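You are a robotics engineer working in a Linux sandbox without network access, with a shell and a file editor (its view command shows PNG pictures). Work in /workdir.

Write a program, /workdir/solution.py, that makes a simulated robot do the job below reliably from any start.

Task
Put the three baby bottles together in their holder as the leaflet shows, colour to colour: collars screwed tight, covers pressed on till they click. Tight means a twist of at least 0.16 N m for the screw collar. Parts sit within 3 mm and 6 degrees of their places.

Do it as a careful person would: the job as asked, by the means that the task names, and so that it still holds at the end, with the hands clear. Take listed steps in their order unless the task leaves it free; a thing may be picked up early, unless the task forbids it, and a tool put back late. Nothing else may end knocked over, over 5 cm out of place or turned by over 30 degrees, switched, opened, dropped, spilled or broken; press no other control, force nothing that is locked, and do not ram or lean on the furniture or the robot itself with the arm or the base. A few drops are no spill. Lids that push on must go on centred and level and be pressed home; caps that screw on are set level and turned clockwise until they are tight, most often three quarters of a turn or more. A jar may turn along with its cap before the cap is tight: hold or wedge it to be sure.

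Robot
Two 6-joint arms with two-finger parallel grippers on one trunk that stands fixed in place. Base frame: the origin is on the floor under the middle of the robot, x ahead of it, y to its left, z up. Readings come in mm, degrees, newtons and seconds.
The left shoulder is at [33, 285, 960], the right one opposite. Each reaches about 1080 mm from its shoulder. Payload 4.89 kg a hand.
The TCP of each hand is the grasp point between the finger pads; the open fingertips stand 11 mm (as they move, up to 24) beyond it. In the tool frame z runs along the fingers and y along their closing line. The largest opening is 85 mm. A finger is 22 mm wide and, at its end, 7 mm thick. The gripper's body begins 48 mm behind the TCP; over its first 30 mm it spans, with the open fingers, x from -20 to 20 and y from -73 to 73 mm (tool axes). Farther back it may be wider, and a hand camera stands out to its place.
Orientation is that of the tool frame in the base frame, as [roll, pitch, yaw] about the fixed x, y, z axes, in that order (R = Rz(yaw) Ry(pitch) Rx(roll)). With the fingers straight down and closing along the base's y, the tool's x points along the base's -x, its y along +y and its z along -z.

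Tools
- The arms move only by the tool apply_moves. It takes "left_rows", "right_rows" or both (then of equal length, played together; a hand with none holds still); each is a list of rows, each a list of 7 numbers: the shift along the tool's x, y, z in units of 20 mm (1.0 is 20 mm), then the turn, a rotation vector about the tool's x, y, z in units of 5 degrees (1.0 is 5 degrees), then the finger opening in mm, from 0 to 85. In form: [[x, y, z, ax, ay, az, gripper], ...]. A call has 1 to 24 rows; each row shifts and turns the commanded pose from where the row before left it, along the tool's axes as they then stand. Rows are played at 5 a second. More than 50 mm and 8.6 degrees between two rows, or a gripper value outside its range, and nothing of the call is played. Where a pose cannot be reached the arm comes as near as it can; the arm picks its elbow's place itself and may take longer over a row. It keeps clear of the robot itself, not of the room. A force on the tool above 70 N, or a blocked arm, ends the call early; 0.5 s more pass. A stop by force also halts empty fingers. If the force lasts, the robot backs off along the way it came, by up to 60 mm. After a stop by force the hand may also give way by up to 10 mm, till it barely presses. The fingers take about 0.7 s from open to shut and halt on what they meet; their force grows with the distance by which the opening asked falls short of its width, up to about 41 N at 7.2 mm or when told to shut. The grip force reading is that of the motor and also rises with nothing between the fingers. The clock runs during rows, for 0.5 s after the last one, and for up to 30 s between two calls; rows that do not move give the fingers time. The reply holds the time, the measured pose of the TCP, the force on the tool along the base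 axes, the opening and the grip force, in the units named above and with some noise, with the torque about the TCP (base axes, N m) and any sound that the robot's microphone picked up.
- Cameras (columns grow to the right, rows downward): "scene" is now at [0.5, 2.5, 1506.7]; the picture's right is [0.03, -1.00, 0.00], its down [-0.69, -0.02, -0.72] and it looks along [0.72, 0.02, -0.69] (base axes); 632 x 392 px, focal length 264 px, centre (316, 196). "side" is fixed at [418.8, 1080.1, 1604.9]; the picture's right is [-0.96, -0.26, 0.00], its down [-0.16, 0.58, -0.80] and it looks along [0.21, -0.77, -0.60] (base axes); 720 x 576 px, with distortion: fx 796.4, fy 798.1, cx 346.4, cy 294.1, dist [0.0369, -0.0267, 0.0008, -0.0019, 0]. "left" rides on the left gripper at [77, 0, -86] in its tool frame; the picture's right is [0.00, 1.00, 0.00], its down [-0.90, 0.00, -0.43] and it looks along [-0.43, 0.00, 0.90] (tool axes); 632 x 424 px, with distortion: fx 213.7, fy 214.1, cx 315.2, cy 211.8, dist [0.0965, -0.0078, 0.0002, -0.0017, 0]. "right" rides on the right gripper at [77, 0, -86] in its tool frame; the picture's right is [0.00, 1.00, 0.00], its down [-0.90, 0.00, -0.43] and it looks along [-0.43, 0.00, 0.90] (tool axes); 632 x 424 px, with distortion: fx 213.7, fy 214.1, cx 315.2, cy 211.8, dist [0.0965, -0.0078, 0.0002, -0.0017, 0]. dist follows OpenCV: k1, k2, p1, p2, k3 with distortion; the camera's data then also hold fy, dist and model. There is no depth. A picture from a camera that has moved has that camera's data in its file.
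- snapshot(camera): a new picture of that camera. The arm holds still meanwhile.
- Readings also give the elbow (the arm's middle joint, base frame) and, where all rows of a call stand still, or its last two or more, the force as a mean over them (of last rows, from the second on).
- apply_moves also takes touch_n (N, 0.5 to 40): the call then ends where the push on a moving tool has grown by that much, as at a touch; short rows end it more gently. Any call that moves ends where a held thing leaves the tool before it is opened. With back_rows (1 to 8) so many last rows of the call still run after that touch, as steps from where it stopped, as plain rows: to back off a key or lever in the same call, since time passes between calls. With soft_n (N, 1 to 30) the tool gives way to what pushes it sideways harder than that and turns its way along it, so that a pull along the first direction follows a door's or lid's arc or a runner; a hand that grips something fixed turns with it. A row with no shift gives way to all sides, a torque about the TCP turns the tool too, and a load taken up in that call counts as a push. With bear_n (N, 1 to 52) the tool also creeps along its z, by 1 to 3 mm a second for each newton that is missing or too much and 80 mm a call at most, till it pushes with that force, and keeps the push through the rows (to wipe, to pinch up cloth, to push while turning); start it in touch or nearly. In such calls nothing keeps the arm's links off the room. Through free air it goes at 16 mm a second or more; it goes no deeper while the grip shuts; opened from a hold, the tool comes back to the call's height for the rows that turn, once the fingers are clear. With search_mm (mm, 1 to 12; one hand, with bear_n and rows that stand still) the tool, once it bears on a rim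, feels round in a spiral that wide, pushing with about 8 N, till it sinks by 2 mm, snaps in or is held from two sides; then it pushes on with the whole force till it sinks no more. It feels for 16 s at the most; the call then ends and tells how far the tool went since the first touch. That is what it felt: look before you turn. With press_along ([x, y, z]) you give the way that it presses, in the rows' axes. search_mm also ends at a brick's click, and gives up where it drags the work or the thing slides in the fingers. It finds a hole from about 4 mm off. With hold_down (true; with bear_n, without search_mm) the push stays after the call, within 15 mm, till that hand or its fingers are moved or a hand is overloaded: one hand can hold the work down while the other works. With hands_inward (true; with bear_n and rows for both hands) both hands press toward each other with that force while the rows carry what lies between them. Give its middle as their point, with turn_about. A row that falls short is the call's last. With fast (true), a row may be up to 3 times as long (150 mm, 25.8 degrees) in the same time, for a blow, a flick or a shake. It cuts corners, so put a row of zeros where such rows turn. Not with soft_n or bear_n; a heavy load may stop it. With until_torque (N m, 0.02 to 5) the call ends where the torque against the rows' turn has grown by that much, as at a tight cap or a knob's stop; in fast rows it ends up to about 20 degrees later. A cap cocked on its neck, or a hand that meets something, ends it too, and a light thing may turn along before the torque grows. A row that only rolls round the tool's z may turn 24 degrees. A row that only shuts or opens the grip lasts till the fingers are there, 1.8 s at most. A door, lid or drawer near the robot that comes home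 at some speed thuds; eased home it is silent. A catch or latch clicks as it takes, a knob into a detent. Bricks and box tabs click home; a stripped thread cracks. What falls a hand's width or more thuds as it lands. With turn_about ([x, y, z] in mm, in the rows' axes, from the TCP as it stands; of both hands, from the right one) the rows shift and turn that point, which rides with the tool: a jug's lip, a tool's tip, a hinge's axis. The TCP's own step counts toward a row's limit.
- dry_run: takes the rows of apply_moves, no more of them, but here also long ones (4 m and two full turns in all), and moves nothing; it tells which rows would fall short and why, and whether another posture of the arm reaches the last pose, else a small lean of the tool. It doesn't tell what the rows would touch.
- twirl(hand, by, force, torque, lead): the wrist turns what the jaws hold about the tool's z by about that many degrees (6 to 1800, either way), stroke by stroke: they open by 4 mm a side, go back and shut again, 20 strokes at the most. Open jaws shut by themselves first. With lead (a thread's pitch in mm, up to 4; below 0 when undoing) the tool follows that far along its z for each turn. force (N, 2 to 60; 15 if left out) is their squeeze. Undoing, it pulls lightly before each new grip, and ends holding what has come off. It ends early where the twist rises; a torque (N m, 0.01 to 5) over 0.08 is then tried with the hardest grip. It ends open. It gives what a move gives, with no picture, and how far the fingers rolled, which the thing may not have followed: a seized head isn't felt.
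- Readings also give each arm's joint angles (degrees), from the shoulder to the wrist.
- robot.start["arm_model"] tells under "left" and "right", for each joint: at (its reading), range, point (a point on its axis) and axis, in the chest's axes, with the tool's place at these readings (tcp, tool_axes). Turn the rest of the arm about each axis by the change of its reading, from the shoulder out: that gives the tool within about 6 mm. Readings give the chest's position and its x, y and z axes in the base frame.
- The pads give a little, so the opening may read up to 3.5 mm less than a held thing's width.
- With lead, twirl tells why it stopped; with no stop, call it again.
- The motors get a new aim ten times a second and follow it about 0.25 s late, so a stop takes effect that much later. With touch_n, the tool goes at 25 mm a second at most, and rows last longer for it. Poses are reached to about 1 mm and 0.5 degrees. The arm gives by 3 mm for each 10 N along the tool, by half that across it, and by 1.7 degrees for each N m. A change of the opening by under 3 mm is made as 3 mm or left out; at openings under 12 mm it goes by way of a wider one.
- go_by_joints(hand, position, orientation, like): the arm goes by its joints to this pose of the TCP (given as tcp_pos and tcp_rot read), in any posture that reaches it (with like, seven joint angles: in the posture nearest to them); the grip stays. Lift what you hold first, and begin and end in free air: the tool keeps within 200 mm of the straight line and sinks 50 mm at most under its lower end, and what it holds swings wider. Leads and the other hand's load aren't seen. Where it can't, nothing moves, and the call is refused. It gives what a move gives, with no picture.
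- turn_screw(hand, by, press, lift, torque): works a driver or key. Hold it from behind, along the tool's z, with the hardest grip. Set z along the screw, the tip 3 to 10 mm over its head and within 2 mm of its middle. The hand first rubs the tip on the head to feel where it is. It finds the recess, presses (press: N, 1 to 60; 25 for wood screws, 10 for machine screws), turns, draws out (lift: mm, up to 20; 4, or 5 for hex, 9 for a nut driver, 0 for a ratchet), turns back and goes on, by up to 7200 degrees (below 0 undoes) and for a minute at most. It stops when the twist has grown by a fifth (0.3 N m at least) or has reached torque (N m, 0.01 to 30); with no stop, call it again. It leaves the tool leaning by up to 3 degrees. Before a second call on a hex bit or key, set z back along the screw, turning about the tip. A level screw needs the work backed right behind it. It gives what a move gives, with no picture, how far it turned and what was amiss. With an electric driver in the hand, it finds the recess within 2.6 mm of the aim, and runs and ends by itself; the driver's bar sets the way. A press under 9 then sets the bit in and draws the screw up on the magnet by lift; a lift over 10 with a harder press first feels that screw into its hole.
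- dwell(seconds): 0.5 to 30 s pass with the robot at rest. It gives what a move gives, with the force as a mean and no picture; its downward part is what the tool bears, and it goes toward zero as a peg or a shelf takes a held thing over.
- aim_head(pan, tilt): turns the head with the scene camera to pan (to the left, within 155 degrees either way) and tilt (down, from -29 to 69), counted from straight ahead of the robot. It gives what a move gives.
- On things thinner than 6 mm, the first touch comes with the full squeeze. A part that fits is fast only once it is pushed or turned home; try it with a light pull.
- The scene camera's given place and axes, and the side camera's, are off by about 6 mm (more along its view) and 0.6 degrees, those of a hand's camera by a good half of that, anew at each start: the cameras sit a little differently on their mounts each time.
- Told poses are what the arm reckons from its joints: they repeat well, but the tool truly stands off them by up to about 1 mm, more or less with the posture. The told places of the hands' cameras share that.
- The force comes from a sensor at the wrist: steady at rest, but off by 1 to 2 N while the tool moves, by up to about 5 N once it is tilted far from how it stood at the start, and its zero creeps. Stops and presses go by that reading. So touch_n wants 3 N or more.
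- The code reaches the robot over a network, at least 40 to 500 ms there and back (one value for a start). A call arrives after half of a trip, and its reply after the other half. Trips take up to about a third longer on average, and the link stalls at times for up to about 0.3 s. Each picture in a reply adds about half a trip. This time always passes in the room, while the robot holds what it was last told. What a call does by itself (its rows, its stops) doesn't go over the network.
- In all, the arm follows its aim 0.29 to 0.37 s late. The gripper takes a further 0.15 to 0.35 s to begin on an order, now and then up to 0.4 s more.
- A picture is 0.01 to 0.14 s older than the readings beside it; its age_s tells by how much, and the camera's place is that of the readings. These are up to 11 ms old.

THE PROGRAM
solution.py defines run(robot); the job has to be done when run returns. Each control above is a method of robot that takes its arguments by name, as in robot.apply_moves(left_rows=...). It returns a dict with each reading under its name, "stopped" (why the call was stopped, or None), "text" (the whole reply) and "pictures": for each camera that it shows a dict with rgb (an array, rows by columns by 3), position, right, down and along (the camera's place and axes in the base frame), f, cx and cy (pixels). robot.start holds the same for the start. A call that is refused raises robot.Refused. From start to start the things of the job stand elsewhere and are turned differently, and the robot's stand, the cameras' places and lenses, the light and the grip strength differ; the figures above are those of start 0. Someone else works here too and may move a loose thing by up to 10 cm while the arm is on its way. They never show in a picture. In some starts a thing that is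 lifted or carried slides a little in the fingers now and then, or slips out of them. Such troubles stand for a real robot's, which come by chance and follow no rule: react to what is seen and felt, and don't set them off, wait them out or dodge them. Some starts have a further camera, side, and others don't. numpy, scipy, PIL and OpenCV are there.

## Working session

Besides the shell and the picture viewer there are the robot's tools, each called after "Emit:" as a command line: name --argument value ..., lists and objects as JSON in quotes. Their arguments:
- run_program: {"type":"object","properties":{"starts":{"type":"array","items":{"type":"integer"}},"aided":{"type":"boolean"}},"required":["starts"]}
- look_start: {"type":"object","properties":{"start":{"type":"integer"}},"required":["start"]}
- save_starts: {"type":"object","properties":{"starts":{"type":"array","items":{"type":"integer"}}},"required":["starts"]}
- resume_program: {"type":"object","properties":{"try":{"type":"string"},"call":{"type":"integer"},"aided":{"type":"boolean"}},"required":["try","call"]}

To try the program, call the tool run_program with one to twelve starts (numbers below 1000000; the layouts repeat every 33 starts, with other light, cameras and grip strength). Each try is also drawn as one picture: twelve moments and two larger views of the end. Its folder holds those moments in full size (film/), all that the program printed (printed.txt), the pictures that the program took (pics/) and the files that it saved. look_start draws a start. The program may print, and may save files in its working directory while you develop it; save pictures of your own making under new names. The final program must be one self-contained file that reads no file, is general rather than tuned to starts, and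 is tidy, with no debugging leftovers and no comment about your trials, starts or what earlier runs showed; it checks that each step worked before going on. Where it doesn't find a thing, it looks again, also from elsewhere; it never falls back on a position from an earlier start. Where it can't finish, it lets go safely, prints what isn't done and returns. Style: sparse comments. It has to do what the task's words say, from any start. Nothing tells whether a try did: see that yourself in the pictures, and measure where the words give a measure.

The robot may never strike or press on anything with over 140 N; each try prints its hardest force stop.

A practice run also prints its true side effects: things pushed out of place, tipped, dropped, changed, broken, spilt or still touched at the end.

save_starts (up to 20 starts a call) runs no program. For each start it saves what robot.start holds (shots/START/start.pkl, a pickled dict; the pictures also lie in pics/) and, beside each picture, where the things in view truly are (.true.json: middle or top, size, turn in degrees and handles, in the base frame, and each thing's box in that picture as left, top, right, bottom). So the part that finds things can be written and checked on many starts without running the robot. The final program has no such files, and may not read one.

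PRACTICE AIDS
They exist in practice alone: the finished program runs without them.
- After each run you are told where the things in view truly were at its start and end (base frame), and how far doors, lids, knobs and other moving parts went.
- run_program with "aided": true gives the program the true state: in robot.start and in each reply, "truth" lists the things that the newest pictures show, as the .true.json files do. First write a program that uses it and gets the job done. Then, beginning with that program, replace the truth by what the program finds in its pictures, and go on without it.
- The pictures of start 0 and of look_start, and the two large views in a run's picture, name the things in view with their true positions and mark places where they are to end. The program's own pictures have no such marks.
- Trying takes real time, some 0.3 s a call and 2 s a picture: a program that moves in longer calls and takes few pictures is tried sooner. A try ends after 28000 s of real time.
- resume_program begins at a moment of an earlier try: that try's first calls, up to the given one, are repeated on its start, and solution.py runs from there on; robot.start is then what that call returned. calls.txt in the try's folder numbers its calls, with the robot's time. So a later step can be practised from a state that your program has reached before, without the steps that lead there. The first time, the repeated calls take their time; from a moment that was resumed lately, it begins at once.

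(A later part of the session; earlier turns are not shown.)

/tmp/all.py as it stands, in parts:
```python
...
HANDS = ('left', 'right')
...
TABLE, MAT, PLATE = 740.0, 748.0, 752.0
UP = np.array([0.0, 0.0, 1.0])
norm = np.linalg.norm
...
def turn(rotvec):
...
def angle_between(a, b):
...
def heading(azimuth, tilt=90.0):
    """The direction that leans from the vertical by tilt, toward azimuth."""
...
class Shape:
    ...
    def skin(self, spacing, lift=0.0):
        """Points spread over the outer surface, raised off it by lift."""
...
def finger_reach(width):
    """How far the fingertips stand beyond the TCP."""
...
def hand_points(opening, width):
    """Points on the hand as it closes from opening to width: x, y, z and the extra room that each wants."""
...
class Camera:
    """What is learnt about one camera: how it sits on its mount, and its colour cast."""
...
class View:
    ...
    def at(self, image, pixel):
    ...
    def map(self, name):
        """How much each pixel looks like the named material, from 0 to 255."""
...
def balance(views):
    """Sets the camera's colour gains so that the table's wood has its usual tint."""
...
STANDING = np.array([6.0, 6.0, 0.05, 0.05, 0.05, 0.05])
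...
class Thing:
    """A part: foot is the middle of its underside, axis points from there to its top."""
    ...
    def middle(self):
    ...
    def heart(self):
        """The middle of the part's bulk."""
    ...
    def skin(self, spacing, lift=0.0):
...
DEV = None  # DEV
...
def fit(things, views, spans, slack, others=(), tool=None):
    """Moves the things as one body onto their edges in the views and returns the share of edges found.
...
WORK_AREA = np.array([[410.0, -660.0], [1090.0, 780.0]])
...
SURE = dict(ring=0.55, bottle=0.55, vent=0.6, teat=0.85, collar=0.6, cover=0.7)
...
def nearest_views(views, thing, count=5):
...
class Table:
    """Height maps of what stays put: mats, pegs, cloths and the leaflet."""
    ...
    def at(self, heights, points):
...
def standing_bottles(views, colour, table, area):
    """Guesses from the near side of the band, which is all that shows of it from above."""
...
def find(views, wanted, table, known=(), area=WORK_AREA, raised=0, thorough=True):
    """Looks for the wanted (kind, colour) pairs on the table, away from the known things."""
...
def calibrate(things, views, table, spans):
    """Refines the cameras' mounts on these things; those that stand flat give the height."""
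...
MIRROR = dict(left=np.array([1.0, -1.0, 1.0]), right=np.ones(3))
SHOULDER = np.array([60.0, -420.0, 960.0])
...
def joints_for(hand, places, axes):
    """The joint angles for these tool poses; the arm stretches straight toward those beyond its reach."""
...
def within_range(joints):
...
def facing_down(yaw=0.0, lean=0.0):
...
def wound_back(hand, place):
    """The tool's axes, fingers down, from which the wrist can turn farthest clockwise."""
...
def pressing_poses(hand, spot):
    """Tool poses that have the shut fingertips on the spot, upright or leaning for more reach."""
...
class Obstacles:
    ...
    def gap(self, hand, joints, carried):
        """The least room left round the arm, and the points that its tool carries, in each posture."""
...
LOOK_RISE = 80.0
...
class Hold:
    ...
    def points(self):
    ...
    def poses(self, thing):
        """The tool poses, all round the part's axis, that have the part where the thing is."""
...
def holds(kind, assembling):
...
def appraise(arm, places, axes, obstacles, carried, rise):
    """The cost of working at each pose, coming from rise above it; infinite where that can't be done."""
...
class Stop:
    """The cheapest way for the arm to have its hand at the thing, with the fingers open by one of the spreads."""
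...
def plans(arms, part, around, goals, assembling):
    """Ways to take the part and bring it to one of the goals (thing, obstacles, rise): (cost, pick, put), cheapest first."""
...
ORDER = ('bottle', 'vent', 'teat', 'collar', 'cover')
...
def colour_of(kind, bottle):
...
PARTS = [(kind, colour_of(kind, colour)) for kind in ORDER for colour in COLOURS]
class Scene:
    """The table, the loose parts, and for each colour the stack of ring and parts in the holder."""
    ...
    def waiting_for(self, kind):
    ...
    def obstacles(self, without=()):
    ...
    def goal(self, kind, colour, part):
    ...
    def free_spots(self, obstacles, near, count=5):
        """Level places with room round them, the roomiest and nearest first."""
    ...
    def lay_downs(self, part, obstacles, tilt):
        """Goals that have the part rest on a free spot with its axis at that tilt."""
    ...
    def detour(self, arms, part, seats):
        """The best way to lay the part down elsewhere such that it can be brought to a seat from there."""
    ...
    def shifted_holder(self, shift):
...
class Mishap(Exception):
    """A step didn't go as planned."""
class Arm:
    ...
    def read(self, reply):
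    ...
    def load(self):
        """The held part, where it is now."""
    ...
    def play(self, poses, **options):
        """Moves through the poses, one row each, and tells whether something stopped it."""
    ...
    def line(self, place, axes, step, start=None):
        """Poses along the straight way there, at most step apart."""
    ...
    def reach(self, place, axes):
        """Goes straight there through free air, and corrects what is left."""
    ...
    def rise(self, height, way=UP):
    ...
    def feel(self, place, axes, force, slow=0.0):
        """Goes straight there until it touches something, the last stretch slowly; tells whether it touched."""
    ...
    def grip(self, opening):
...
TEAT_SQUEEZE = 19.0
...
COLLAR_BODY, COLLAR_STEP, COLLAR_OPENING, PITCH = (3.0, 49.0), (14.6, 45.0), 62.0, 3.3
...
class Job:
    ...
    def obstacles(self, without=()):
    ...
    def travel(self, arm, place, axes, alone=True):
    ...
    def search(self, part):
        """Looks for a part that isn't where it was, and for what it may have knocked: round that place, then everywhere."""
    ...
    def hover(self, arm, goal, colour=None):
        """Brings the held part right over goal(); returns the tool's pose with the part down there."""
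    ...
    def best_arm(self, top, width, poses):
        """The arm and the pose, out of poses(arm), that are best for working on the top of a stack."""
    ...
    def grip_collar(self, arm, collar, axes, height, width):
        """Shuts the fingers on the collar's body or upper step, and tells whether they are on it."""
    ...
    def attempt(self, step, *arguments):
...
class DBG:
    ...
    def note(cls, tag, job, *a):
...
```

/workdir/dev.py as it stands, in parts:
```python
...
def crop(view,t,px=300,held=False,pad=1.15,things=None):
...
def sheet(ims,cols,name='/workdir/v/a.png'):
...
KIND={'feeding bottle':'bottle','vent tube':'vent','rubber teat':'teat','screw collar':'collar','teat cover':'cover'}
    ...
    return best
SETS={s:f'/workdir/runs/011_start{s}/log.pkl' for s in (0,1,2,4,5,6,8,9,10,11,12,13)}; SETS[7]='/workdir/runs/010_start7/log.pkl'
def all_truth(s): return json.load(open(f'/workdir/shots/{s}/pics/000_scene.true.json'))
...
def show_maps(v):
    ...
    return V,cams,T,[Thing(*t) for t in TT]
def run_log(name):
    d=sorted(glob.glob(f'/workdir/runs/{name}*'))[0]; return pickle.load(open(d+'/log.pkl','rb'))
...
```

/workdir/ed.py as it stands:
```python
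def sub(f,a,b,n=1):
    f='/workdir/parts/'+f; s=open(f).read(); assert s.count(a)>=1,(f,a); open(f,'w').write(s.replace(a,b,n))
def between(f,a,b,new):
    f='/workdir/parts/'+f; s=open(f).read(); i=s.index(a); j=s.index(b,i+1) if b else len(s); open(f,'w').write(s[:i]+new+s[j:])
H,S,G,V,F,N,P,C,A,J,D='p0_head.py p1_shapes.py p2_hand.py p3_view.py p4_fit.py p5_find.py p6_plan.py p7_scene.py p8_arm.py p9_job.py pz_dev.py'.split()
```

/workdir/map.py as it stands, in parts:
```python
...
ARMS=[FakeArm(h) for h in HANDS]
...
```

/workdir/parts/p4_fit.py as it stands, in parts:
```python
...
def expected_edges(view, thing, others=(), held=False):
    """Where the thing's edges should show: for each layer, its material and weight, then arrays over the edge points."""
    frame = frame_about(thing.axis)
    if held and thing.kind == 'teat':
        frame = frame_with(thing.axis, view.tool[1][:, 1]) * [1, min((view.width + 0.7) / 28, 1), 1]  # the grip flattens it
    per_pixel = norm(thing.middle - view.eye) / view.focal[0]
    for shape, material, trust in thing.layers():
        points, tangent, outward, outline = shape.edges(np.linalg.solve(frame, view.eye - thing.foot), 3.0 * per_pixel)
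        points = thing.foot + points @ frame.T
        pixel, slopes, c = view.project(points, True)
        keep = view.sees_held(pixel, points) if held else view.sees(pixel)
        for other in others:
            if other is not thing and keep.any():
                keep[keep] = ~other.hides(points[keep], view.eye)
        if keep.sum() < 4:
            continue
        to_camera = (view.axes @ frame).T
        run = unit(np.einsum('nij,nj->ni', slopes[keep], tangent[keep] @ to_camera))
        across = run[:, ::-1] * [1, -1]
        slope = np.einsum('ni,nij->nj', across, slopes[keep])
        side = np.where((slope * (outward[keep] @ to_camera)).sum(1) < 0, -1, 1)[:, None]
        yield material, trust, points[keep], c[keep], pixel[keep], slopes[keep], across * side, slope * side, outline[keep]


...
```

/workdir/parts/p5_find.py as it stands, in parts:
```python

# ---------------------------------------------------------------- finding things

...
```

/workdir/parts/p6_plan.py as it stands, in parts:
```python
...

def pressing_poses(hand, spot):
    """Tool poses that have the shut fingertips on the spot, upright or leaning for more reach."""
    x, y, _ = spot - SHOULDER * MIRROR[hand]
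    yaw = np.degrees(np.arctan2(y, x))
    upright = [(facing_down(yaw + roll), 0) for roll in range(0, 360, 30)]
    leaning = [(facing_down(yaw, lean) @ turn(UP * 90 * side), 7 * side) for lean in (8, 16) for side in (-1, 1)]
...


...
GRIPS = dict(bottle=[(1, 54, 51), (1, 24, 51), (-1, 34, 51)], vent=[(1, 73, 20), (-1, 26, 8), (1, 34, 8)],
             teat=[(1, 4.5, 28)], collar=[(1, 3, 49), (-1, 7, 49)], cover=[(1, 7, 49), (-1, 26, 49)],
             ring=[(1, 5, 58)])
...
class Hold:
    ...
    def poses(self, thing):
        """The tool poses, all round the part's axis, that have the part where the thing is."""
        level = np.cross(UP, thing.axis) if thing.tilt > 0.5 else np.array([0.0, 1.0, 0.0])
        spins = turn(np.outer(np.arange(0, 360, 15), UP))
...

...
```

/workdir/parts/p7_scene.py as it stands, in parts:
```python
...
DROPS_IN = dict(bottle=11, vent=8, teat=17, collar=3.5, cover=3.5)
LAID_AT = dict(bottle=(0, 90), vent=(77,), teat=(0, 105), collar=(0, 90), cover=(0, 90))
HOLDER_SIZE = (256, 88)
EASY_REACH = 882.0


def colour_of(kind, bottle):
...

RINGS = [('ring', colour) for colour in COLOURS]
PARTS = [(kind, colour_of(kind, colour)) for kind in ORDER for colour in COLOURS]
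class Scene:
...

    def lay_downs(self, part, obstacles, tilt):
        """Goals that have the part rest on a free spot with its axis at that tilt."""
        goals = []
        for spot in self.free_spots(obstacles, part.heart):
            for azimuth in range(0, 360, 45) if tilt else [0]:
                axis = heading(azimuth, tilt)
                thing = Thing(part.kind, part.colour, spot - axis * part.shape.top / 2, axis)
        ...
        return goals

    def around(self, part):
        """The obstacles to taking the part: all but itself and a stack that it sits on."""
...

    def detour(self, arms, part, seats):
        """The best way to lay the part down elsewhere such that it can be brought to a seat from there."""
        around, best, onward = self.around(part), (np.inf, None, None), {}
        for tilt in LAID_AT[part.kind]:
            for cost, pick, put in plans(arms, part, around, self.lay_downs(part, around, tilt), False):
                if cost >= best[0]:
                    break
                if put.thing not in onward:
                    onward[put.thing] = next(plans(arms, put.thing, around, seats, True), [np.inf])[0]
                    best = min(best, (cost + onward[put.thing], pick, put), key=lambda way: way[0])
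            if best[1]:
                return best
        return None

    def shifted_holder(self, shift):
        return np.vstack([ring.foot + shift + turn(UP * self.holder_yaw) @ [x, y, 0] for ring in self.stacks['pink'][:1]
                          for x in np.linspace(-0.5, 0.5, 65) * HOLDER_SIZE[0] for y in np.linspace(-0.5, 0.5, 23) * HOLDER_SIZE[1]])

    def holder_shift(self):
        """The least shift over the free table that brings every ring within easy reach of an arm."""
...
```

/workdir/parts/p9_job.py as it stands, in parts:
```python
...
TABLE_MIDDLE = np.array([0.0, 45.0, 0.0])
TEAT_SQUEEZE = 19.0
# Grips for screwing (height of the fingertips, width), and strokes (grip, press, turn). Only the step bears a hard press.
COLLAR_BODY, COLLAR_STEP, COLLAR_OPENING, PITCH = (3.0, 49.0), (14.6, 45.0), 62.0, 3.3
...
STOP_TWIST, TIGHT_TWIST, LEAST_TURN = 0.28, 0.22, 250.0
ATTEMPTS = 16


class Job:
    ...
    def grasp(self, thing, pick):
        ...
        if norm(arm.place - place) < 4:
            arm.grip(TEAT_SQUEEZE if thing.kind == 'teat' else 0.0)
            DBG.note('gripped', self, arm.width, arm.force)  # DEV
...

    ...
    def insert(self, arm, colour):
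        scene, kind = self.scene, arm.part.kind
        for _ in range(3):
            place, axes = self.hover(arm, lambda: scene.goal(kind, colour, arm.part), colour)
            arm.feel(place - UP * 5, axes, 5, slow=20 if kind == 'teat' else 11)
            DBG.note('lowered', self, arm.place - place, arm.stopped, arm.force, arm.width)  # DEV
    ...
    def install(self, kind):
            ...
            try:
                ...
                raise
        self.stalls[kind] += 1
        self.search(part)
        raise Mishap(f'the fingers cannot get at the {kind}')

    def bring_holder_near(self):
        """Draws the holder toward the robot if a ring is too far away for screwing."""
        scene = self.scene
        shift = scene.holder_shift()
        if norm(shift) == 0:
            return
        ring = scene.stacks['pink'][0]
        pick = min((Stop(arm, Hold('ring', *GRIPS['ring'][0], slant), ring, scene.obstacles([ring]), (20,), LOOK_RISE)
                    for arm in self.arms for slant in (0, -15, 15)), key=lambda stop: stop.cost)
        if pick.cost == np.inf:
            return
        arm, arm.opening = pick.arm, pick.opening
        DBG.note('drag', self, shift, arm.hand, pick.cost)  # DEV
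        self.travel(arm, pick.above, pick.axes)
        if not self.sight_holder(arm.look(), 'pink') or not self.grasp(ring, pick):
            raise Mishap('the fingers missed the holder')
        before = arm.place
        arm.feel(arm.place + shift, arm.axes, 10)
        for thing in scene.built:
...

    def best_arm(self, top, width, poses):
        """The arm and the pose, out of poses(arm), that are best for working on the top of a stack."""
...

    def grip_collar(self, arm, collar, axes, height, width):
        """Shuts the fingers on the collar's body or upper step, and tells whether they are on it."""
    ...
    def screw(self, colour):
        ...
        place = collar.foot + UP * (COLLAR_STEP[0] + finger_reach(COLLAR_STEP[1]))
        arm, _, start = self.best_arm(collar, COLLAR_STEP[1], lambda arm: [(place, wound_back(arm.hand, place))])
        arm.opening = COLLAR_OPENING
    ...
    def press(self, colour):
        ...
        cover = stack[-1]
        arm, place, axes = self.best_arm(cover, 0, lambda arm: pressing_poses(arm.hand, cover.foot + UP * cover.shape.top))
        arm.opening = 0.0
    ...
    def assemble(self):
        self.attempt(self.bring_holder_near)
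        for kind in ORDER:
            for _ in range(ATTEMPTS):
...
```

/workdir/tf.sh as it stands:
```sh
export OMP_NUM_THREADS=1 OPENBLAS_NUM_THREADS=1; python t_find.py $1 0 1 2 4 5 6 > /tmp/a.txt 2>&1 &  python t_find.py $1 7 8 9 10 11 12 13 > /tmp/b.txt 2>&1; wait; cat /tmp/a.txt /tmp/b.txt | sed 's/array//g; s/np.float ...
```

```bash
cd /workdir && cp -r parts parts_025 && python - <<'E'
from ed import *
sub(C,"LAID_AT = dict(bottle=(0, 90), vent=(77,), teat=(0, 105), collar=(0, 90), cover=(0, 90))\n",
"""# Tilts at which a part may be let go on the table, each with the tilt that it then comes to rest at.
LAID_AT = dict(bottle={0: 0, 90: 90}, vent={77: 77}, teat={0: 0, 32: 0, 114: 114}, collar={0: 0, 40: 0, 88: 90, 180: 180},
               cover={0: 0, 25: 0, 91: 93, 180: 180})
""")
between(C,"    def lay_downs(","    def around(",'''    def lay_downs(self, part, obstacles, tilt):
        """Goals that have the part touch down on a free spot with its axis at that tilt."""
        return [(resting(part, spot, heading(azimuth, tilt)), obstacles, 50)
                for spot in self.free_spots(obstacles, part.heart) for azimuth in (range(0, 360, 45) if tilt % 180 else [0])]

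''')
between(C,"    def detour(","    def shifted_holder(",'''    def detour(self, arms, part, seats):
        """The best way to lay the part down elsewhere, if possible such that it can be brought to a seat from there."""
        around, best, onward = self.around(part), (np.inf, None, None), {}
        for tilt, rest in LAID_AT[part.kind].items():
            for cost, pick, put in plans(arms, part, around, self.lay_downs(part, around, tilt), False):
                if cost >= best[0] or best[0] >= DEAD_END and len(onward) > 60:
                    break
                if put.thing not in onward:
                    laid, spot = put.thing, np.append(put.thing.middle[:2], put.thing.lowest - 1)
                    laid = resting(part, spot, heading(np.degrees(np.arctan2(laid.axis[1], laid.axis[0])), rest))
                    onward[put.thing] = next(plans(arms, laid, around, seats, True), [DEAD_END + rest])[0]
                    best = min(best, (cost + onward[put.thing], pick, put), key=lambda way: way[0])
                if not seats:
                    break
            if best[0] < DEAD_END:
                break
        return best if best[1] else None

''')
sub(C,"""RINGS = [""",'''def resting(part, spot, axis):
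    """The part with that axis, just above the spot."""
    thing = Thing(part.kind, part.colour, spot - axis * part.shape.top / 2, axis)
    thing.foot[2] += spot[2] + 1 - thing.lowest
    return thing


RINGS = [''')
sub(C,"EASY_REACH = 882.0\n","EASY_REACH = 882.0\nDEAD_END = 1000.0\n")
sub(P,"teat=[(1, 4.5, 28)],","teat=[(1, 4.5, 28), (1, 28, 11)],")
sub(J,"TEAT_SQUEEZE = 19.0\n","TEAT_SQUEEZE = 9.0\n")
sub(J,"arm.grip(TEAT_SQUEEZE if thing.kind == 'teat' else 0.0)","arm.grip(hold.width - TEAT_SQUEEZE if thing.kind == 'teat' else 0.0)")
sub(F,"if held and thing.kind == 'teat':","if held and thing.kind == 'teat' and view.width > 14:")
sub(J,"""        for _ in range(3):
            place, axes = self.hover(arm, lambda: scene.goal(kind, colour, arm.part), colour)
""","""        for along, across in PROBES:
            place, axes = self.hover(arm, lambda: scene.goal(kind, colour, arm.part), colour)
            aside = axes[:, 1] * across + np.cross(UP, axes[:, 1]) * along
            place = place + aside
            arm.reach(arm.place + aside, axes)
""")
sub(J,"ATTEMPTS = 16\n","PROBES = [(0, 0), (2.5, 0), (-2.5, 0), (0, 2), (0, -2)]\nATTEMPTS = 20\n")
sub(J,"""        self.attempt(self.bring_holder_near)
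""","""        if self.scene.missing:
            self.attempt(self.hunt)
        self.attempt(self.bring_holder_near)
""")
E
cat > t_mc.py <<'E'
from map import *
# t_mc.py seed n : where do dropped parts end, and can they be got at?
rng=np.random.default_rng(int(sys.argv[1])); runs=[os.path.basename(d) for d in sorted(glob.glob('runs/02[2-4]_start*')) if os.path.exists(d+'/points.pkl')]
TILTS=dict(bottle=[90]*5+[0],vent=[77],teat=[0,0,114,114],collar=[0,0,180,180,90],cover=[0,180,93,93])
def sample():
    while True:
        run=runs[rng.integers(len(runs))]; sv=pickle.load(open(f'runs/{run}/points.pkl','rb')); keys=[k for k in sv if k!='table']
        p=sv[keys[rng.integers(len(keys))]]
        tab=Table.__new__(Table); tab.__dict__.update(sv['table']); tab.pegs=[Thing(*x) for x in tab.pegs]
        sc=Scene(tab,[Thing(*x) for x in p['loose']]); sc.stacks={c:[Thing(*x) for x in s] for c,s in p['stacks'].items()}
        n=min(map(len,sc.stacks.values()))
        if n>5: continue
        kind=ORDER[n-1]; c=[t for t in sc.loose if t.kind==kind and any(colour_of(kind,c)==t.colour for c in sc.waiting_for(kind))]
        if not c: continue
        part=c[rng.integers(len(c))]; col=[c for c in sc.waiting_for(kind) if colour_of(kind,c)==part.colour]
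        sc.loose.remove(part); o=sc.obstacles(); u=np.clip(rng.uniform(-0.7,1.4),0,1)
        for _ in range(30):
            xy=part.heart[:2]*(1-u)+sc.stacks[col[0]][0].foot[:2]*u+rng.normal(0,45 if kind=='bottle' else 35,2)
            if tab.at(tab.inland,xy)<10: continue
            t=resting(part,np.append(xy,TABLE),heading(rng.uniform(0,360),rng.choice(TILTS[kind]))); s=t.skin(3)
            t.foot[2]+=(tab.at(o.ground,s)-s[:,2]).max(); s=t.skin(3)
            if (tab.at(o.heights,s)>s[:,2]).any(): continue
            sc.loose.append(t); return run,sc,t,col
def judge(sc,t,col):
    goals=[sc.goal(t.kind,c,t) for c in col]
    if next(plans(ARMS,t,sc.around(t),goals,True),None): return 'direct'
    d=sc.detour(ARMS,t,goals)
    return 'none' if d is None else f'detour{d[2].thing.tilt:.0f}w{d[1].hold.width}' if d[0]<DEAD_END else f'deadend{d[2].thing.tilt:.0f}w{d[1].hold.width}'
if __name__=='__main__':
    bad=[]
    for i in range(int(sys.argv[2])):
        run,sc,t,col=sample(); t0=time.time(); r=judge(sc,t,col)
        near=sorted((round(norm((o.heart-t.heart)[:2])),o.kind) for o in sc.things if o is not t)[:2]
        print(r,t.kind,round(t.tilt),run,t.middle.round(),near,round(time.time()-t0),flush=True)
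        if r=='none': bad.append((run,[(o.kind,o.colour,o.foot,o.axis) for o in sc.loose],{c:[(o.kind,o.colour,o.foot,o.axis) for o in s] for c,s in sc.stacks.items()},col)); pickle.dump(bad,open(f'v/bad{sys.argv[1]}.pkl','wb'))
E
export OMP_NUM_THREADS=1 OPENBLAS_NUM_THREADS=1; timeout 540 python t_mc.py 1 150 > /tmp/m1.txt 2>&1 & timeout 540 python t_mc.py 2 150 > /tmp/m2.txt 2>&1; wait; cat /tmp/m[12].txt | awk '{print $2,$3,$1}' | sort | uniq -c; grep -h "^none\|^dead" /tmp/m[12].txt
```

```text
     10 bottle 0 direct
      2 bottle 90 detour0w51
     29 bottle 90 direct
     26 collar 0 direct
     20 collar 180 deadend180w49
      5 collar 180 none
      4 collar 90 detour40w49
     13 collar 90 direct
      2 collar 90 none
     18 cover 0 direct
     13 cover 180 deadend180w49
      1 cover 180 detour91w49
      5 cover 180 none
      7 cover 93 detour25w49
      1 cover 93 detour91w49
     19 cover 93 direct
      2 cover 93 none
     22 teat 0 direct
      3 teat 114 detour114w28
     10 teat 114 detour32w28
      1 teat 114 direct
     12 teat 114 none
      2 vent 77 detour77w20
      9 vent 77 detour77w8
     64 vent 77 direct
none cover 93 023_start14 [620.  58. 775.] [(57, 'bottle'), (57, 'collar')] 1
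deadend180w49 cover 180 024_start17 [850. 264. 763.] [(97, 'ring'), (98, 'bottle')] 1
none teat 114 024_start18 [737.  76. 764.] [(55, 'bottle'), (55, 'vent')] 1
none cover 180 024_start36 [698.  24. 775.] [(57, 'bottle'), (57, 'collar')] 1
none teat 114 024_start19 [ 718. -347.  760.] [(57, 'peg'), (95, 'peg')] 1
deadend180w49 collar 180 024_start36 [ 587. -346.  758.] [(187, 'peg'), (222, 'peg')] 1
none cover 180 023_start14 [647.  52. 775.] [(57, 'bottle'), (57, 'collar')] 1
none collar 180 023_start4 [636. -26. 762.] [(56, 'bottle'), (56, 'ring')] 1
deadend180w49 cover 180 024_start18 [651. 365. 771.] [(68, 'cover'), (181, 'cover')] 1
deadend180w49 collar 180 022_start9 [ 816. -135.  758.] [(46, 'peg'), (97, 'peg')] 1
deadend180w49 cover 180 024_start15 [650. 342. 771.] [(63, 'cover'), (119, 'cover')] 1
deadend180w49 cover 180 023_start7 [657. -64. 763.] [(100, 'bottle'), (100, 'collar')] 2
deadend180w49 cover 180 023_start12 [559. 248. 771.] [(101, 'cover'), (150, 'bottle')] 2
none teat 114 024_start19 [ 709. -207.  760.] [(65, 'peg'), (73, 'teat')] 1
none collar 90 022_start9 [690.  12. 776.] [(57, 'bottle'), (57, 'teat')] 1
deadend180w49 cover 180 024_start36 [543. 272. 771.] [(173, 'bottle'), (173, 'collar')] 2
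none collar 90 023_start7 [848. -10. 775.] [(58, 'bottle'), (58, 'ring')] 1
deadend180w49 collar 180 022_start9 [ 679. -379.  750.] [(117, 'peg'), (183, 'peg')] 1
none cover 180 023_start7 [743.  84. 775.] [(55, 'bottle'), (55, 'collar')] 1
deadend180w49 collar 180 024_start19 [ 553. -164.  758.] [(106, 'collar'), (116, 'vent')] 2
none teat 114 022_start5 [636.  15. 764.] [(66, 'bottle'), (66, 'teat')] 1
deadend180w49 collar 180 024_start18 [ 805. -165.  758.] [(43, 'peg'), (76, 'peg')] 1
deadend180w49 collar 180 023_start13 [ 612. -332.  758.] [(154, 'collar'), (210, 'peg')] 1
none collar 180 023_start4 [727.  85. 762.] [(58, 'ring'), (59, 'bottle')] 1
deadend180w49 cover 180 023_start13 [840. 335. 771.] [(128, 'cover'), (238, 'ring')] 1
deadend180w49 collar 180 024_start36 [585. -60. 750.] [(173, 'bottle'), (173, 'bottle')] 2
deadend180w49 collar 180 024_start16 [ 632. -296.  758.] [(118, 'collar'), (141, 'peg')] 1
deadend180w49 collar 180 023_start7 [ 710. -231.  758.] [(160, 'peg'), (178, 'peg')] 1
deadend180w49 collar 180 023_start12 [ 533. -209.  758.] [(239, 'peg'), (249, 'peg')] 2
deadend180w49 collar 180 024_start18 [ 774. -137.  758.] [(78, 'peg'), (85, 'peg')] 2
deadend180w49 collar 180 024_start15 [652. -38. 750.] [(81, 'ring'), (82, 'bottle')] 2
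none teat 114 023_start14 [755.  -1. 764.] [(67, 'bottle'), (67, 'teat')] 1
deadend180w49 collar 180 023_start14 [ 544. -254.  758.] [(76, 'collar'), (264, 'ring')] 2
deadend180w49 collar 180 024_start19 [ 681. -104.  750.] [(115, 'ring'), (116, 'bottle')] 2
deadend180w49 cover 180 022_start5 [621. 146. 763.] [(83, 'ring'), (84, 'bottle')] 2
deadend180w49 collar 180 023_start13 [ 607. -310.  758.] [(138, 'collar'), (177, 'collar')] 1
none cover 93 023_start7 [817.  86. 777.] [(60, 'bottle'), (60, 'collar')] 1
deadend180w49 collar 180 023_start12 [ 498. -367.  758.] [(278, 'peg'), (310, 'peg')] 3
deadend180w49 collar 180 024_start19 [659. -78. 750.] [(83, 'ring'), (84, 'bottle')] 2
none collar 180 023_start14 [739. -11. 762.] [(57, 'bottle'), (57, 'teat')] 1
none teat 114 024_start18 [ 826. -227.  760.] [(44, 'peg'), (51, 'peg')] 1
none cover 180 023_start4 [821.  88. 775.] [(64, 'bottle'), (64, 'collar')] 1
none cover 180 023_start12 [689. 164. 775.] [(61, 'bottle'), (61, 'collar')] 1
none teat 114 024_start17 [879. 174. 764.] [(58, 'bottle'), (58, 'ring')] 1
deadend180w49 cover 180 022_start0 [813. 165. 763.] [(91, 'bottle'), (92, 'bottle')] 1
none collar 180 024_start17 [780. 225. 750.] [(73, 'bottle'), (73, 'ring')] 1
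deadend180w49 cover 180 024_start17 [605. 502. 771.] [(116, 'cover'), (401, 'bottle')] 1
deadend180w49 collar 180 023_start4 [670. 117. 750.] [(96, 'bottle'), (96, 'collar')] 2
deadend180w49 cover 180 024_start36 [592. 313. 771.] [(101, 'cover'), (200, 'bottle')] 2
none teat 114 022_start0 [751. 113. 764.] [(75, 'ring'), (76, 'bottle')] 1
none teat 114 023_start7 [ 836. -129.  760.] [(38, 'peg'), (44, 'teat')] 1
deadend180w49 cover 180 023_start4 [596. 205. 771.] [(180, 'bottle'), (180, 'collar')] 2
deadend180w49 cover 180 024_start16 [776. 248. 771.] [(204, 'bottle'), (204, 'collar')] 1
none teat 114 022_start6 [719. 134. 764.] [(53, 'bottle'), (53, 'ring')] 1
none teat 114 022_start0 [871. -12. 752.] [(100, 'ring'), (101, 'bottle')] 0
none teat 114 023_start1 [709.  -7. 764.] [(52, 'bottle'), (52, 'ring')] 1
deadend180w49 collar 180 023_start4 [ 799. -209.  758.] [(47, 'peg'), (54, 'peg')] 1
none collar 180 023_start7 [879. -12. 762.] [(62, 'bottle'), (62, 'teat')] 1
deadend180w49 collar 180 022_start0 [ 923. -447.  750.] [(105, 'peg'), (183, 'peg')] 1
```

```bash
cd /workdir && cat > t_bad.py <<'E'
from map import *
def bads():
    for f in sorted(glob.glob('v/bad*.pkl')):
        for run,loose,stacks,col in pickle.load(open(f,'rb')):
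            sv=pickle.load(open(f'runs/{run}/points.pkl','rb'))
            tab=Table.__new__(Table); tab.__dict__.update(sv['table']); tab.pegs=[Thing(*x) for x in tab.pegs]
            sc=Scene(tab,[Thing(*x) for x in loose]); sc.stacks={c:[Thing(*x) for x in s] for c,s in stacks.items()}
            yield run,sc,sc.loose[-1],col
if __name__=='__main__':
  for run,sc,t,col in bads():
    around=sc.around(t); best=[]
    for arm in ARMS:
        for h in holds(t.kind,False):
            pl,ax=h.poses(t); j=joints_for(arm.hand,pl,ax); ok=within_range(j)&(abs(ax[:,2,1])<0.52)&(ax[:,2,2]<-0.17)
            if ok.any():
                g=around.gap(arm.hand,j[ok],hand_points(h.width+9,h.width)); best.append((g.max(),arm.hand,h.slant,h.width,Stop(arm,h,t,around,(20,9),80).cost<np.inf))
    print(t.kind,round(t.tilt),run,t.middle.round(),[(round(float(b[0])),)+b[1:] for b in sorted(best)[::-1][:2]])
  run,sc,t,col=[b for b in bads() if b[2].kind=='collar' and b[2].tilt>170][0]
  around=sc.around(t)
  for tilt in (80,88,90,95):
    G=sc.lay_downs(t,around,tilt)
    print(tilt,[(h.slant,round(h.axis@heading(0,180-h.slant)),round(float(min(Stop(ARMS[1],h,*g[:2],(12,),50).cost for g in G)),1)) for h in holds('collar',False)])
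E
python t_bad.py | sed 's/np.True_/T/g; s/np.False_/F/g'
```

```text
cover 93 023_start14 [620.  58. 775.] [(0, 'right', 45, 49, F), (0, 'right', -30, 49, F)]
teat 114 024_start18 [737.  76. 764.] [(-6, 'right', -90, 28, F), (-10, 'left', 90, 28, F)]
cover 180 024_start36 [698.  24. 775.] [(-2, 'right', 0, 49, F), (-2, 'left', 0, 49, F)]
teat 114 024_start19 [ 718. -347.  760.] [(-4, 'right', 90, 28, F), (-4, 'right', -90, 28, F)]
cover 180 023_start14 [647.  52. 775.] [(-6, 'right', 15, 49, F), (-6, 'right', 0, 49, F)]
collar 180 023_start4 [636. -26. 762.] [(-6, 'right', 15, 49, F), (-6, 'right', 0, 49, F)]
teat 114 024_start19 [ 709. -207.  760.] [(-2, 'right', 90, 28, F), (-2, 'right', 75, 28, F)]
collar 90 022_start9 [690.  12. 776.] [(-2, 'right', -75, 49, F), (-2, 'left', 75, 49, F)]
collar 90 023_start7 [848. -10. 775.] [(-4, 'right', 90, 49, F), (-4, 'right', 90, 49, F)]
cover 180 023_start7 [743.  84. 775.] [(-6, 'right', 15, 49, F), (-6, 'right', 0, 49, F)]
teat 114 022_start5 [636.  15. 764.] [(-10, 'right', 90, 28, F), (-10, 'right', 75, 28, F)]
collar 180 023_start4 [727.  85. 762.] [(-4, 'right', 0, 49, F), (-4, 'left', 0, 49, F)]
teat 114 023_start14 [755.  -1. 764.] [(-6, 'right', -90, 28, F), (-6, 'left', -90, 28, F)]
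cover 93 023_start7 [817.  86. 777.] [(-4, 'left', -90, 49, F), (-6, 'right', 75, 49, F)]
collar 180 023_start14 [739. -11. 762.] [(-6, 'right', 15, 49, F), (-6, 'right', 0, 49, F)]
teat 114 024_start18 [ 826. -227.  760.] [(-4, 'right', -90, 28, F), (-6, 'right', 90, 28, F)]
cover 180 023_start4 [821.  88. 775.] [(-2, 'right', 15, 49, F), (-2, 'right', -15, 49, F)]
cover 180 023_start12 [689. 164. 775.] [(-6, 'right', 15, 49, F), (-6, 'right', 0, 49, F)]
teat 114 024_start17 [879. 174. 764.] [(-6, 'left', 90, 28, F), (-6, 'left', -90, 28, F)]
collar 180 024_start17 [780. 225. 750.] [(-10, 'left', 15, 49, F), (-10, 'left', 0, 49, F)]
teat 114 022_start0 [751. 113. 764.] [(-6, 'left', -90, 28, F), (-10, 'right', 90, 28, F)]
teat 114 023_start7 [ 836. -129.  760.] [(-6, 'right', 90, 28, F), (-6, 'right', 75, 28, F)]
teat 114 022_start6 [719. 134. 764.] [(-6, 'right', 90, 28, F), (-6, 'right', 75, 28, F)]
teat 114 022_start0 [871. -12. 752.] []
teat 114 023_start1 [709.  -7. 764.] [(-6, 'right', 90, 28, F), (-6, 'right', 75, 28, F)]
collar 180 023_start7 [879. -12. 762.] [(-6, 'right', 15, 49, F), (-6, 'right', 0, 49, F)]
80 [(-90, 1, 0.8), (-75, 1, 0.5), (-60, 1, 1.1), (-45, 1, 2.6), (-30, 1, 4.7), (-15, 1, 8.3), (0, 1, inf), (15, 1, inf), (30, 1, 6.0), (45, 1, 3.6), (60, 1, 1.5), (75, 1, 0.6), (90, 1, 0.6), (-90, -1, 0.6), (-75, -1, 1.5), (-60, -1, 3.2), (-45, -1, 5.6), (-30, -1, 12.6), (-15, -1, inf), (0, -1, inf), (15, -1, inf), (30, -1, inf), (45, -1, inf), (60, -1, 4.4), (75, -1, 2.0), (90, -1, 0.8)]
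88 [(-90, 1, 0.5), (-75, 1, 0.7), (-60, 1, 1.8), (-45, 1, 3.6), (-30, 1, 6.2), (-15, 1, 28.7), (0, 1, inf), (15, 1, inf), (30, 1, inf), (45, 1, 4.8), (60, 1, 2.3), (75, 1, 1.0), (90, 1, 0.5), (-90, -1, 0.5), (-75, -1, 1.0), (-60, -1, 2.2), (-45, -1, 4.2), (-30, -1, 7.6), (-15, -1, inf), (0, -1, inf), (15, -1, inf), (30, -1, inf), (45, -1, 5.5), (60, -1, 3.3), (75, -1, 1.3), (90, -1, 0.5)]
90 [(-90, 1, 0.5), (-75, 1, 0.8), (-60, 1, 2.0), (-45, 1, 3.9), (-30, 1, 7.2), (-15, 1, inf), (0, 1, inf), (15, 1, inf), (30, 1, inf), (45, 1, 5.1), (60, 1, 2.5), (75, 1, 1.1), (90, 1, 0.5), (-90, -1, 0.5), (-75, -1, 0.8), (-60, -1, 2.0), (-45, -1, 3.9), (-30, -1, 7.2), (-15, -1, inf), (0, -1, inf), (15, -1, inf), (30, -1, inf), (45, -1, 5.1), (60, -1, 2.5), (75, -1, 1.1), (90, -1, 0.5)]
95 [(-90, 1, 0.5), (-75, 1, 1.1), (-60, 1, 2.6), (-45, 1, 4.7), (-30, 1, 8.3), (-15, 1, inf), (0, 1, inf), (15, 1, inf), (30, 1, inf), (45, 1, 6.0), (60, 1, 3.6), (75, 1, 1.5), (90, 1, 0.6), (-90, -1, 0.6), (-75, -1, 0.6), (-60, -1, 1.5), (-45, -1, 3.2), (-30, -1, 5.6), (-15, -1, 12.6), (0, -1, inf), (15, -1, inf), (30, -1, inf), (45, -1, 4.4), (60, -1, 2.0), (75, -1, 0.8), (90, -1, 0.5)]
```

```bash
cd /workdir && python - <<'E'
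from ed import *
sub(P,"if thing.tilt > 0.5 else np.array([0.0, 1.0, 0.0])","if 0.5 < thing.tilt < 179.5 else np.array([0.0, 1.0, 0.0])")
sub(C,"""                if not seats:
                    break
""","")
between(P,"def pressing_poses(","# ------",'''def pressing_poses(hand, spot, leans=(8, 16), sides=(0,)):
    """Tool poses that have the shut fingertips on the spot: upright, or leaning for more reach or room."""
    x, y, _ = spot - SHOULDER * MIRROR[hand]
    yaw = np.degrees(np.arctan2(y, x))
    upright = [(facing_down(yaw + roll), 0) for roll in range(0, 360, 30)]
    leaning = [(facing_down(yaw + side, lean) @ turn(UP * 90 * way), 7 * way)
               for side in sides for lean in leans for way in (-1, 1)]
    return [(spot - axes @ [0, -edge, finger_reach(0)], axes) for axes, edge in upright + leaning]


''')
sub(C,"    def shifted_holder(",'''    def way_into_open(self, part):
        """The level shift that draws the part best away from what stands round it."""
        around, table = self.around(part), self.table
        free = (around.heights == 0) & (around.ground < part.lowest + 5) & (table.inland > 0)
        room = np.minimum(ndimage.distance_transform_edt(free) * Table.STEP, 90) - np.maximum(table.spots[..., 0] - 820, 0) / 2
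        shifts = [heading(azimuth) * 60 for azimuth in range(0, 360, 15)]
        return max(shifts, key=lambda shift: table.at(room, part.heart + np.outer([0.2, 0.4, 0.7, 1], shift)) @ [3, 2, 1, 1])

    def shifted_holder(''')
sub(J,"""        self.stalls[kind] += 1
        self.search(part)
        raise Mishap(f'the fingers cannot get at the {kind}')
""",'''        self.stalls[kind] += 1
        self.draw_out(due[self.stalls[kind] % len(due)])

    def draw_out(self, part):
        """Drags a part that the fingers can't get round into the open, with their tips on it or in it."""
        top = part.skin(2)
        top = top[norm((top - part.heart)[:, :2], axis=1) < 12, 2].max(initial=part.lowest)
        spot = np.append(part.heart[:2], part.lowest + 4 if part.tilt > 150 else top)
        try:
            arm, place, axes = self.best_arm(part, self.scene.around(part), 0,
                                             lambda arm: pressing_poses(arm.hand, spot, (12, 24, 36), range(0, 360, 30)))
            arm.opening, shift = 0.0, self.scene.way_into_open(part)
            DBG.note('nudge', self, part, arm.hand, shift, angle_between(axes[:, 2], -UP))  # DEV
            self.travel(arm, place + UP * 60, axes)
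            arm.feel(place - UP * 8, axes, 4, slow=16)
            DBG.note('touching', self, arm.place - place, arm.stopped, arm.force)  # DEV
            arm.play(arm.line(arm.place + shift, axes, 5), bear_n=4, press_along=(-UP @ axes).tolist())
            DBG.note('dragged', self, arm.place - place, arm.stopped, arm.force)  # DEV
            arm.rise(LOOK_RISE)
        finally:
            self.search(part)
''')
between(J,"    def best_arm(","    def grip_collar(",'''    def best_arm(self, thing, obstacles, width, poses):
        """The arm and the pose, out of poses(arm), that are best for working on the thing."""
        choices = []
        for arm in self.arms:
            places, axes = map(np.array, zip(*poses(arm)))
            cost = appraise(arm, places, axes, obstacles, hand_points(width + 12 * (width > 0), width), 20)
            choices.append((cost.min() - 3 * (norm(arm.place - thing.foot) < 250), arm, places[cost.argmin()], axes[cost.argmin()]))
        cost, *choice = min(choices, key=lambda choice: choice[0])
        if cost == np.inf:
            raise Mishap(f'the {thing.colour} {thing.kind} is out of reach')
        return choice

''')
sub(J,"arm, _, start = self.best_arm(collar, COLLAR_STEP[1], lambda arm: [(place, wound_back(arm.hand, place))])",
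"arm, _, start = self.best_arm(collar, self.obstacles(stack), COLLAR_STEP[1], lambda arm: [(place, wound_back(arm.hand, place))])")
sub(J,"arm, place, axes = self.best_arm(cover, 0, lambda arm: pressing_poses(arm.hand, cover.foot + UP * cover.shape.top))",
"""spot = cover.foot + UP * cover.shape.top
        arm, place, axes = self.best_arm(cover, self.obstacles(stack), 0, lambda arm: pressing_poses(arm.hand, spot))""")
E
cat >> t_mc.py <<'E'
E
python - <<'E'
s=open('/workdir/t_mc.py').read()
s=s.replace("    return 'none' if d is None else","    if d is None: return 'none' if not candrag(sc,t) else 'drag'\n    return 'none' if d is None else")
s=s.replace("def judge(",'''def candrag(sc,part):
    top = part.skin(2)
    top = top[norm((top - part.heart)[:, :2], axis=1) < 12, 2].max(initial=part.lowest)
    spot = np.append(part.heart[:2], part.lowest + 4 if part.tilt > 150 else top)
    j=Job.__new__(Job); j.arms=ARMS; j.scene=sc
    try: j.best_arm(part, sc.around(part), 0, lambda arm: pressing_poses(arm.hand, spot, (12, 24, 36), range(0, 360, 30))); return True
    except Mishap: return False
def judge(''').replace("if r=='none'","if r in ('none','drag')")
open('/workdir/t_mc.py','w').write(s)
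E
export OMP_NUM_THREADS=1 OPENBLAS_NUM_THREADS=1; timeout 500 python t_mc.py 1 200 > /tmp/m1.txt 2>&1 & timeout 500 python t_mc.py 2 200 > /tmp/m2.txt 2>&1; wait; cat /tmp/m[12].txt | awk '{print $2,$3,$1}' | sort | uniq -c; grep -h "^none" /tmp/m[12].txt; python - <<'E'
from t_mc import *
E
```

```text
     12 bottle 0 direct
      4 bottle 90 detour0w51
     40 bottle 90 direct
     36 collar 0 direct
     33 collar 180 detour88w49
      4 collar 90 detour40w49
     15 collar 90 direct
      2 collar 90 drag
     27 cover 0 direct
     20 cover 180 detour91w49
      1 cover 180 drag
     11 cover 93 detour25w49
      2 cover 93 detour91w49
     27 cover 93 direct
      3 cover 93 drag
     30 teat 0 direct
      3 teat 114 detour114w28
     11 teat 114 detour32w28
      2 teat 114 direct
     20 teat 114 drag
      2 vent 77 detour77w20
     12 vent 77 detour77w8
     83 vent 77 directTraceback (most recent call last):
  File "<stdin>", line 1, in <module>
  File "/workdir/t_mc.py", line 3, in <module>
    rng=np.random.default_rng(int(sys.argv[1])); runs=[os.path.basename(d) for d in sorted(glob.glob('runs/02[2-4]_start*')) if os.path.exists(d+'/points.pkl')]
                                  ~~~~~~~~^^^
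IndexError: list index out of range
```

```bash
cd /workdir && cat > t_find2.py <<'E'
import dev; from dev import *
# t_find2.py part nparts [runs..]: replays the survey of recorded aided runs against the truth
def survey_of(run):
    L,P=run_log(run); cams={h:Camera() for h in HANDS}; V=[]; T={}
    for p in P[:12]:
        p=dict(p); p['rgb']=cv2.imdecode(p['rgb'],1); v=View(p,cams[p['hand']],(p['tcp'],p['axes']),p['width']); v.pic=p; v.hand=p['hand']; V.append(v)
        for t in p['truth'] or []:
            if t['name'] in KIND and not any(k[0]==t['name'] and norm(np.subtract(k[1:],t['centre']))<12 for k in T): T[(t['name'],*t['centre'])]=t
    for h in HANDS: balance([v for v in V if v.hand==h])
    table=Table(V); calibrate(find(V,RINGS+PARTS[-6:],table,thorough=False),V,table,(6,4,3,2)); table=Table(V)
    things=find(V,RINGS+PARTS,table); C=list(dev.CANDS); calibrate(things,V,table,(3,2,2))
    return V,table,things,list(T.values()),C
if __name__=='__main__':
    runs=sys.argv[3:] or [os.path.basename(d) for d in sorted(glob.glob('runs/02[2-9]_start*')+glob.glob('runs/0[3-9]?_start*')) if os.path.exists(d+'/log.pkl')]
    for run in runs[int(sys.argv[1])::int(sys.argv[2])]:
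        V,table,things,T,C=survey_of(run); out=[]
        for t in T:
            c=[x for x in things if x.kind==KIND[t['name']]]; b=min(c,key=lambda x:norm(x.middle-t['centre']))
            if norm(b.middle-t['centre'])>3.5 or abs(b.tilt-t['tilt'])>8: out.append((b.kind,t['centre'],t['tilt'],(b.middle-t['centre']).round(),round(b.tilt),round(b.score,2)))
        print(run,len(things),len(T),'low %.2f'%min(x.score/SURE[x.kind] for x in things),out,flush=True)
E
sed -i 's/^def run_log(name):$/def run_log(name):\n    if os.path.isdir(f"\/workdir\/runs\/{name}"): return pickle.load(open(f"\/workdir\/runs\/{name}\/log.pkl","rb"))/' dev.py
export OMP_NUM_THREADS=1 OPENBLAS_NUM_THREADS=1; python t_find2.py 0 2 > /tmp/a.txt 2>&1 & python t_find2.py 1 2 > /tmp/b.txt 2>&1; wait; cat /tmp/a.txt /tmp/b.txt | sort | sed 's/array//g; s/np.float64//g'
```

```text
022_start0 18 15 low 0.66 []
022_start4 18 15 low 1.01 []
022_start5 18 15 low 0.92 []
022_start6 18 15 low 0.90 []
022_start7 18 15 low 0.94 []
022_start9 18 15 low 0.98 []
023_start1 18 15 low 0.84 []
023_start12 18 15 low 1.13 []
023_start13 18 15 low 0.96 []
023_start14 18 15 low 1.10 []
023_start4 18 15 low 1.00 []
023_start7 18 15 low 0.94 []
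024_start15 18 15 low 0.88 []
024_start16 18 15 low 0.88 []
024_start17 18 15 low 0.84 []
024_start18 18 15 low 0.97 []
024_start19 18 15 low 1.08 []
024_start36 18 15 low 1.02 []
025_start33 17 15 low 0.98 [('bottle', [619.0, 246.0, 799.0], 0, ([271.,  89.,   0.]), 0, (0.72))]
025_start35 18 15 low 1.09 []
025_start38 18 15 low 0.82 []
025_start39 18 15 low 1.04 []
025_start41 18 15 low 0.80 []
025_start42 18 15 low 0.99 []
```

```bash
cd /workdir && cat > t_x.py <<'E'
from t_find2 import *
V,table,things,T,C=survey_of('025_start33')
for t in C:
    if t.kind=='bottle' and t.colour=='pink': print(t.middle,round(t.tilt),round(t.score,2))
b=Thing('bottle','pink',[619,246,748]); print(fit([b],nearest_views(V,b),(4,3,2),STANDING),b.foot)
for t in standing_bottles(V,'pink',table,WORK_AREA): print(t.foot)
print(table.at(table.inland,b.foot),table.at(table.fixed,b.foot),table.at(table.ground,b.foot))
sheet([crop(v,b,300) for v in V[:6]]+[cv2.resize(show_maps(v),(300,300)) for v in V[:6]],6)
E
python t_x.py
```

```text
[622.58 411.24 769.67] 84 0.14
[622.53 408.94 767.68] 88 0.17
[624.05 405.39 767.57] 89 0.18
[ 608.03 -159.61  766.3 ] 90 0.09
[ 616.7  -149.72  766.66] 91 0.09
[ 625.53 -152.08  767.17] 91 0.09
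[811.35  48.55 765.5 ] 91 0.2
[806.52  52.44 764.47] 87 0.16
[803.6   75.77 765.49] 88 0.15
[630.67 410.47 797.99] 1 0.14
[627.23 405.27 767.46] 90 0.14
[621.24 398.24 766.49] 89 0.13
[631.22 414.03 795.92] 179 0.1
[618.71 408.12 766.9 ] 89 0.14
[618.49 413.14 764.76] 92 0.14
[628.28 408.45 767.5 ] 90 0.14
[620.37 411.84 767.99] 91 0.1
[632.24 417.66 766.02] 91 0.09
[627.01 421.12 766.2 ] 92 0.1
[624.13 410.09 766.45] 90 0.09
[826.67  48.93 792.99] 0 0.1
[795.42  75.08 793.01] 1 0.14
[ 616.2  -152.88  797.99] 0 0.13
[626.87 401.51 787.99] 0 0.13
[614.4  390.62 794.98] 178 0.07
[806.16  87.05 792.3 ] 179 0.17
[ 611.93 -148.82  796.49] 178 0.11
[816.78  43.03 791.02] 0 0.09
[809.2   77.34 791.01] 0 0.17
[ 615.17 -153.86  798.98] 0 0.13
[630.45 409.07 798.99] 1 0.13
0.5557999405714552 [618.57 245.48 748.01]
[816.  48. 740.]
[810.  78. 740.]
[ 612. -150.  748.]
[630. 414. 748.]
66.0 740.0 740.0
```

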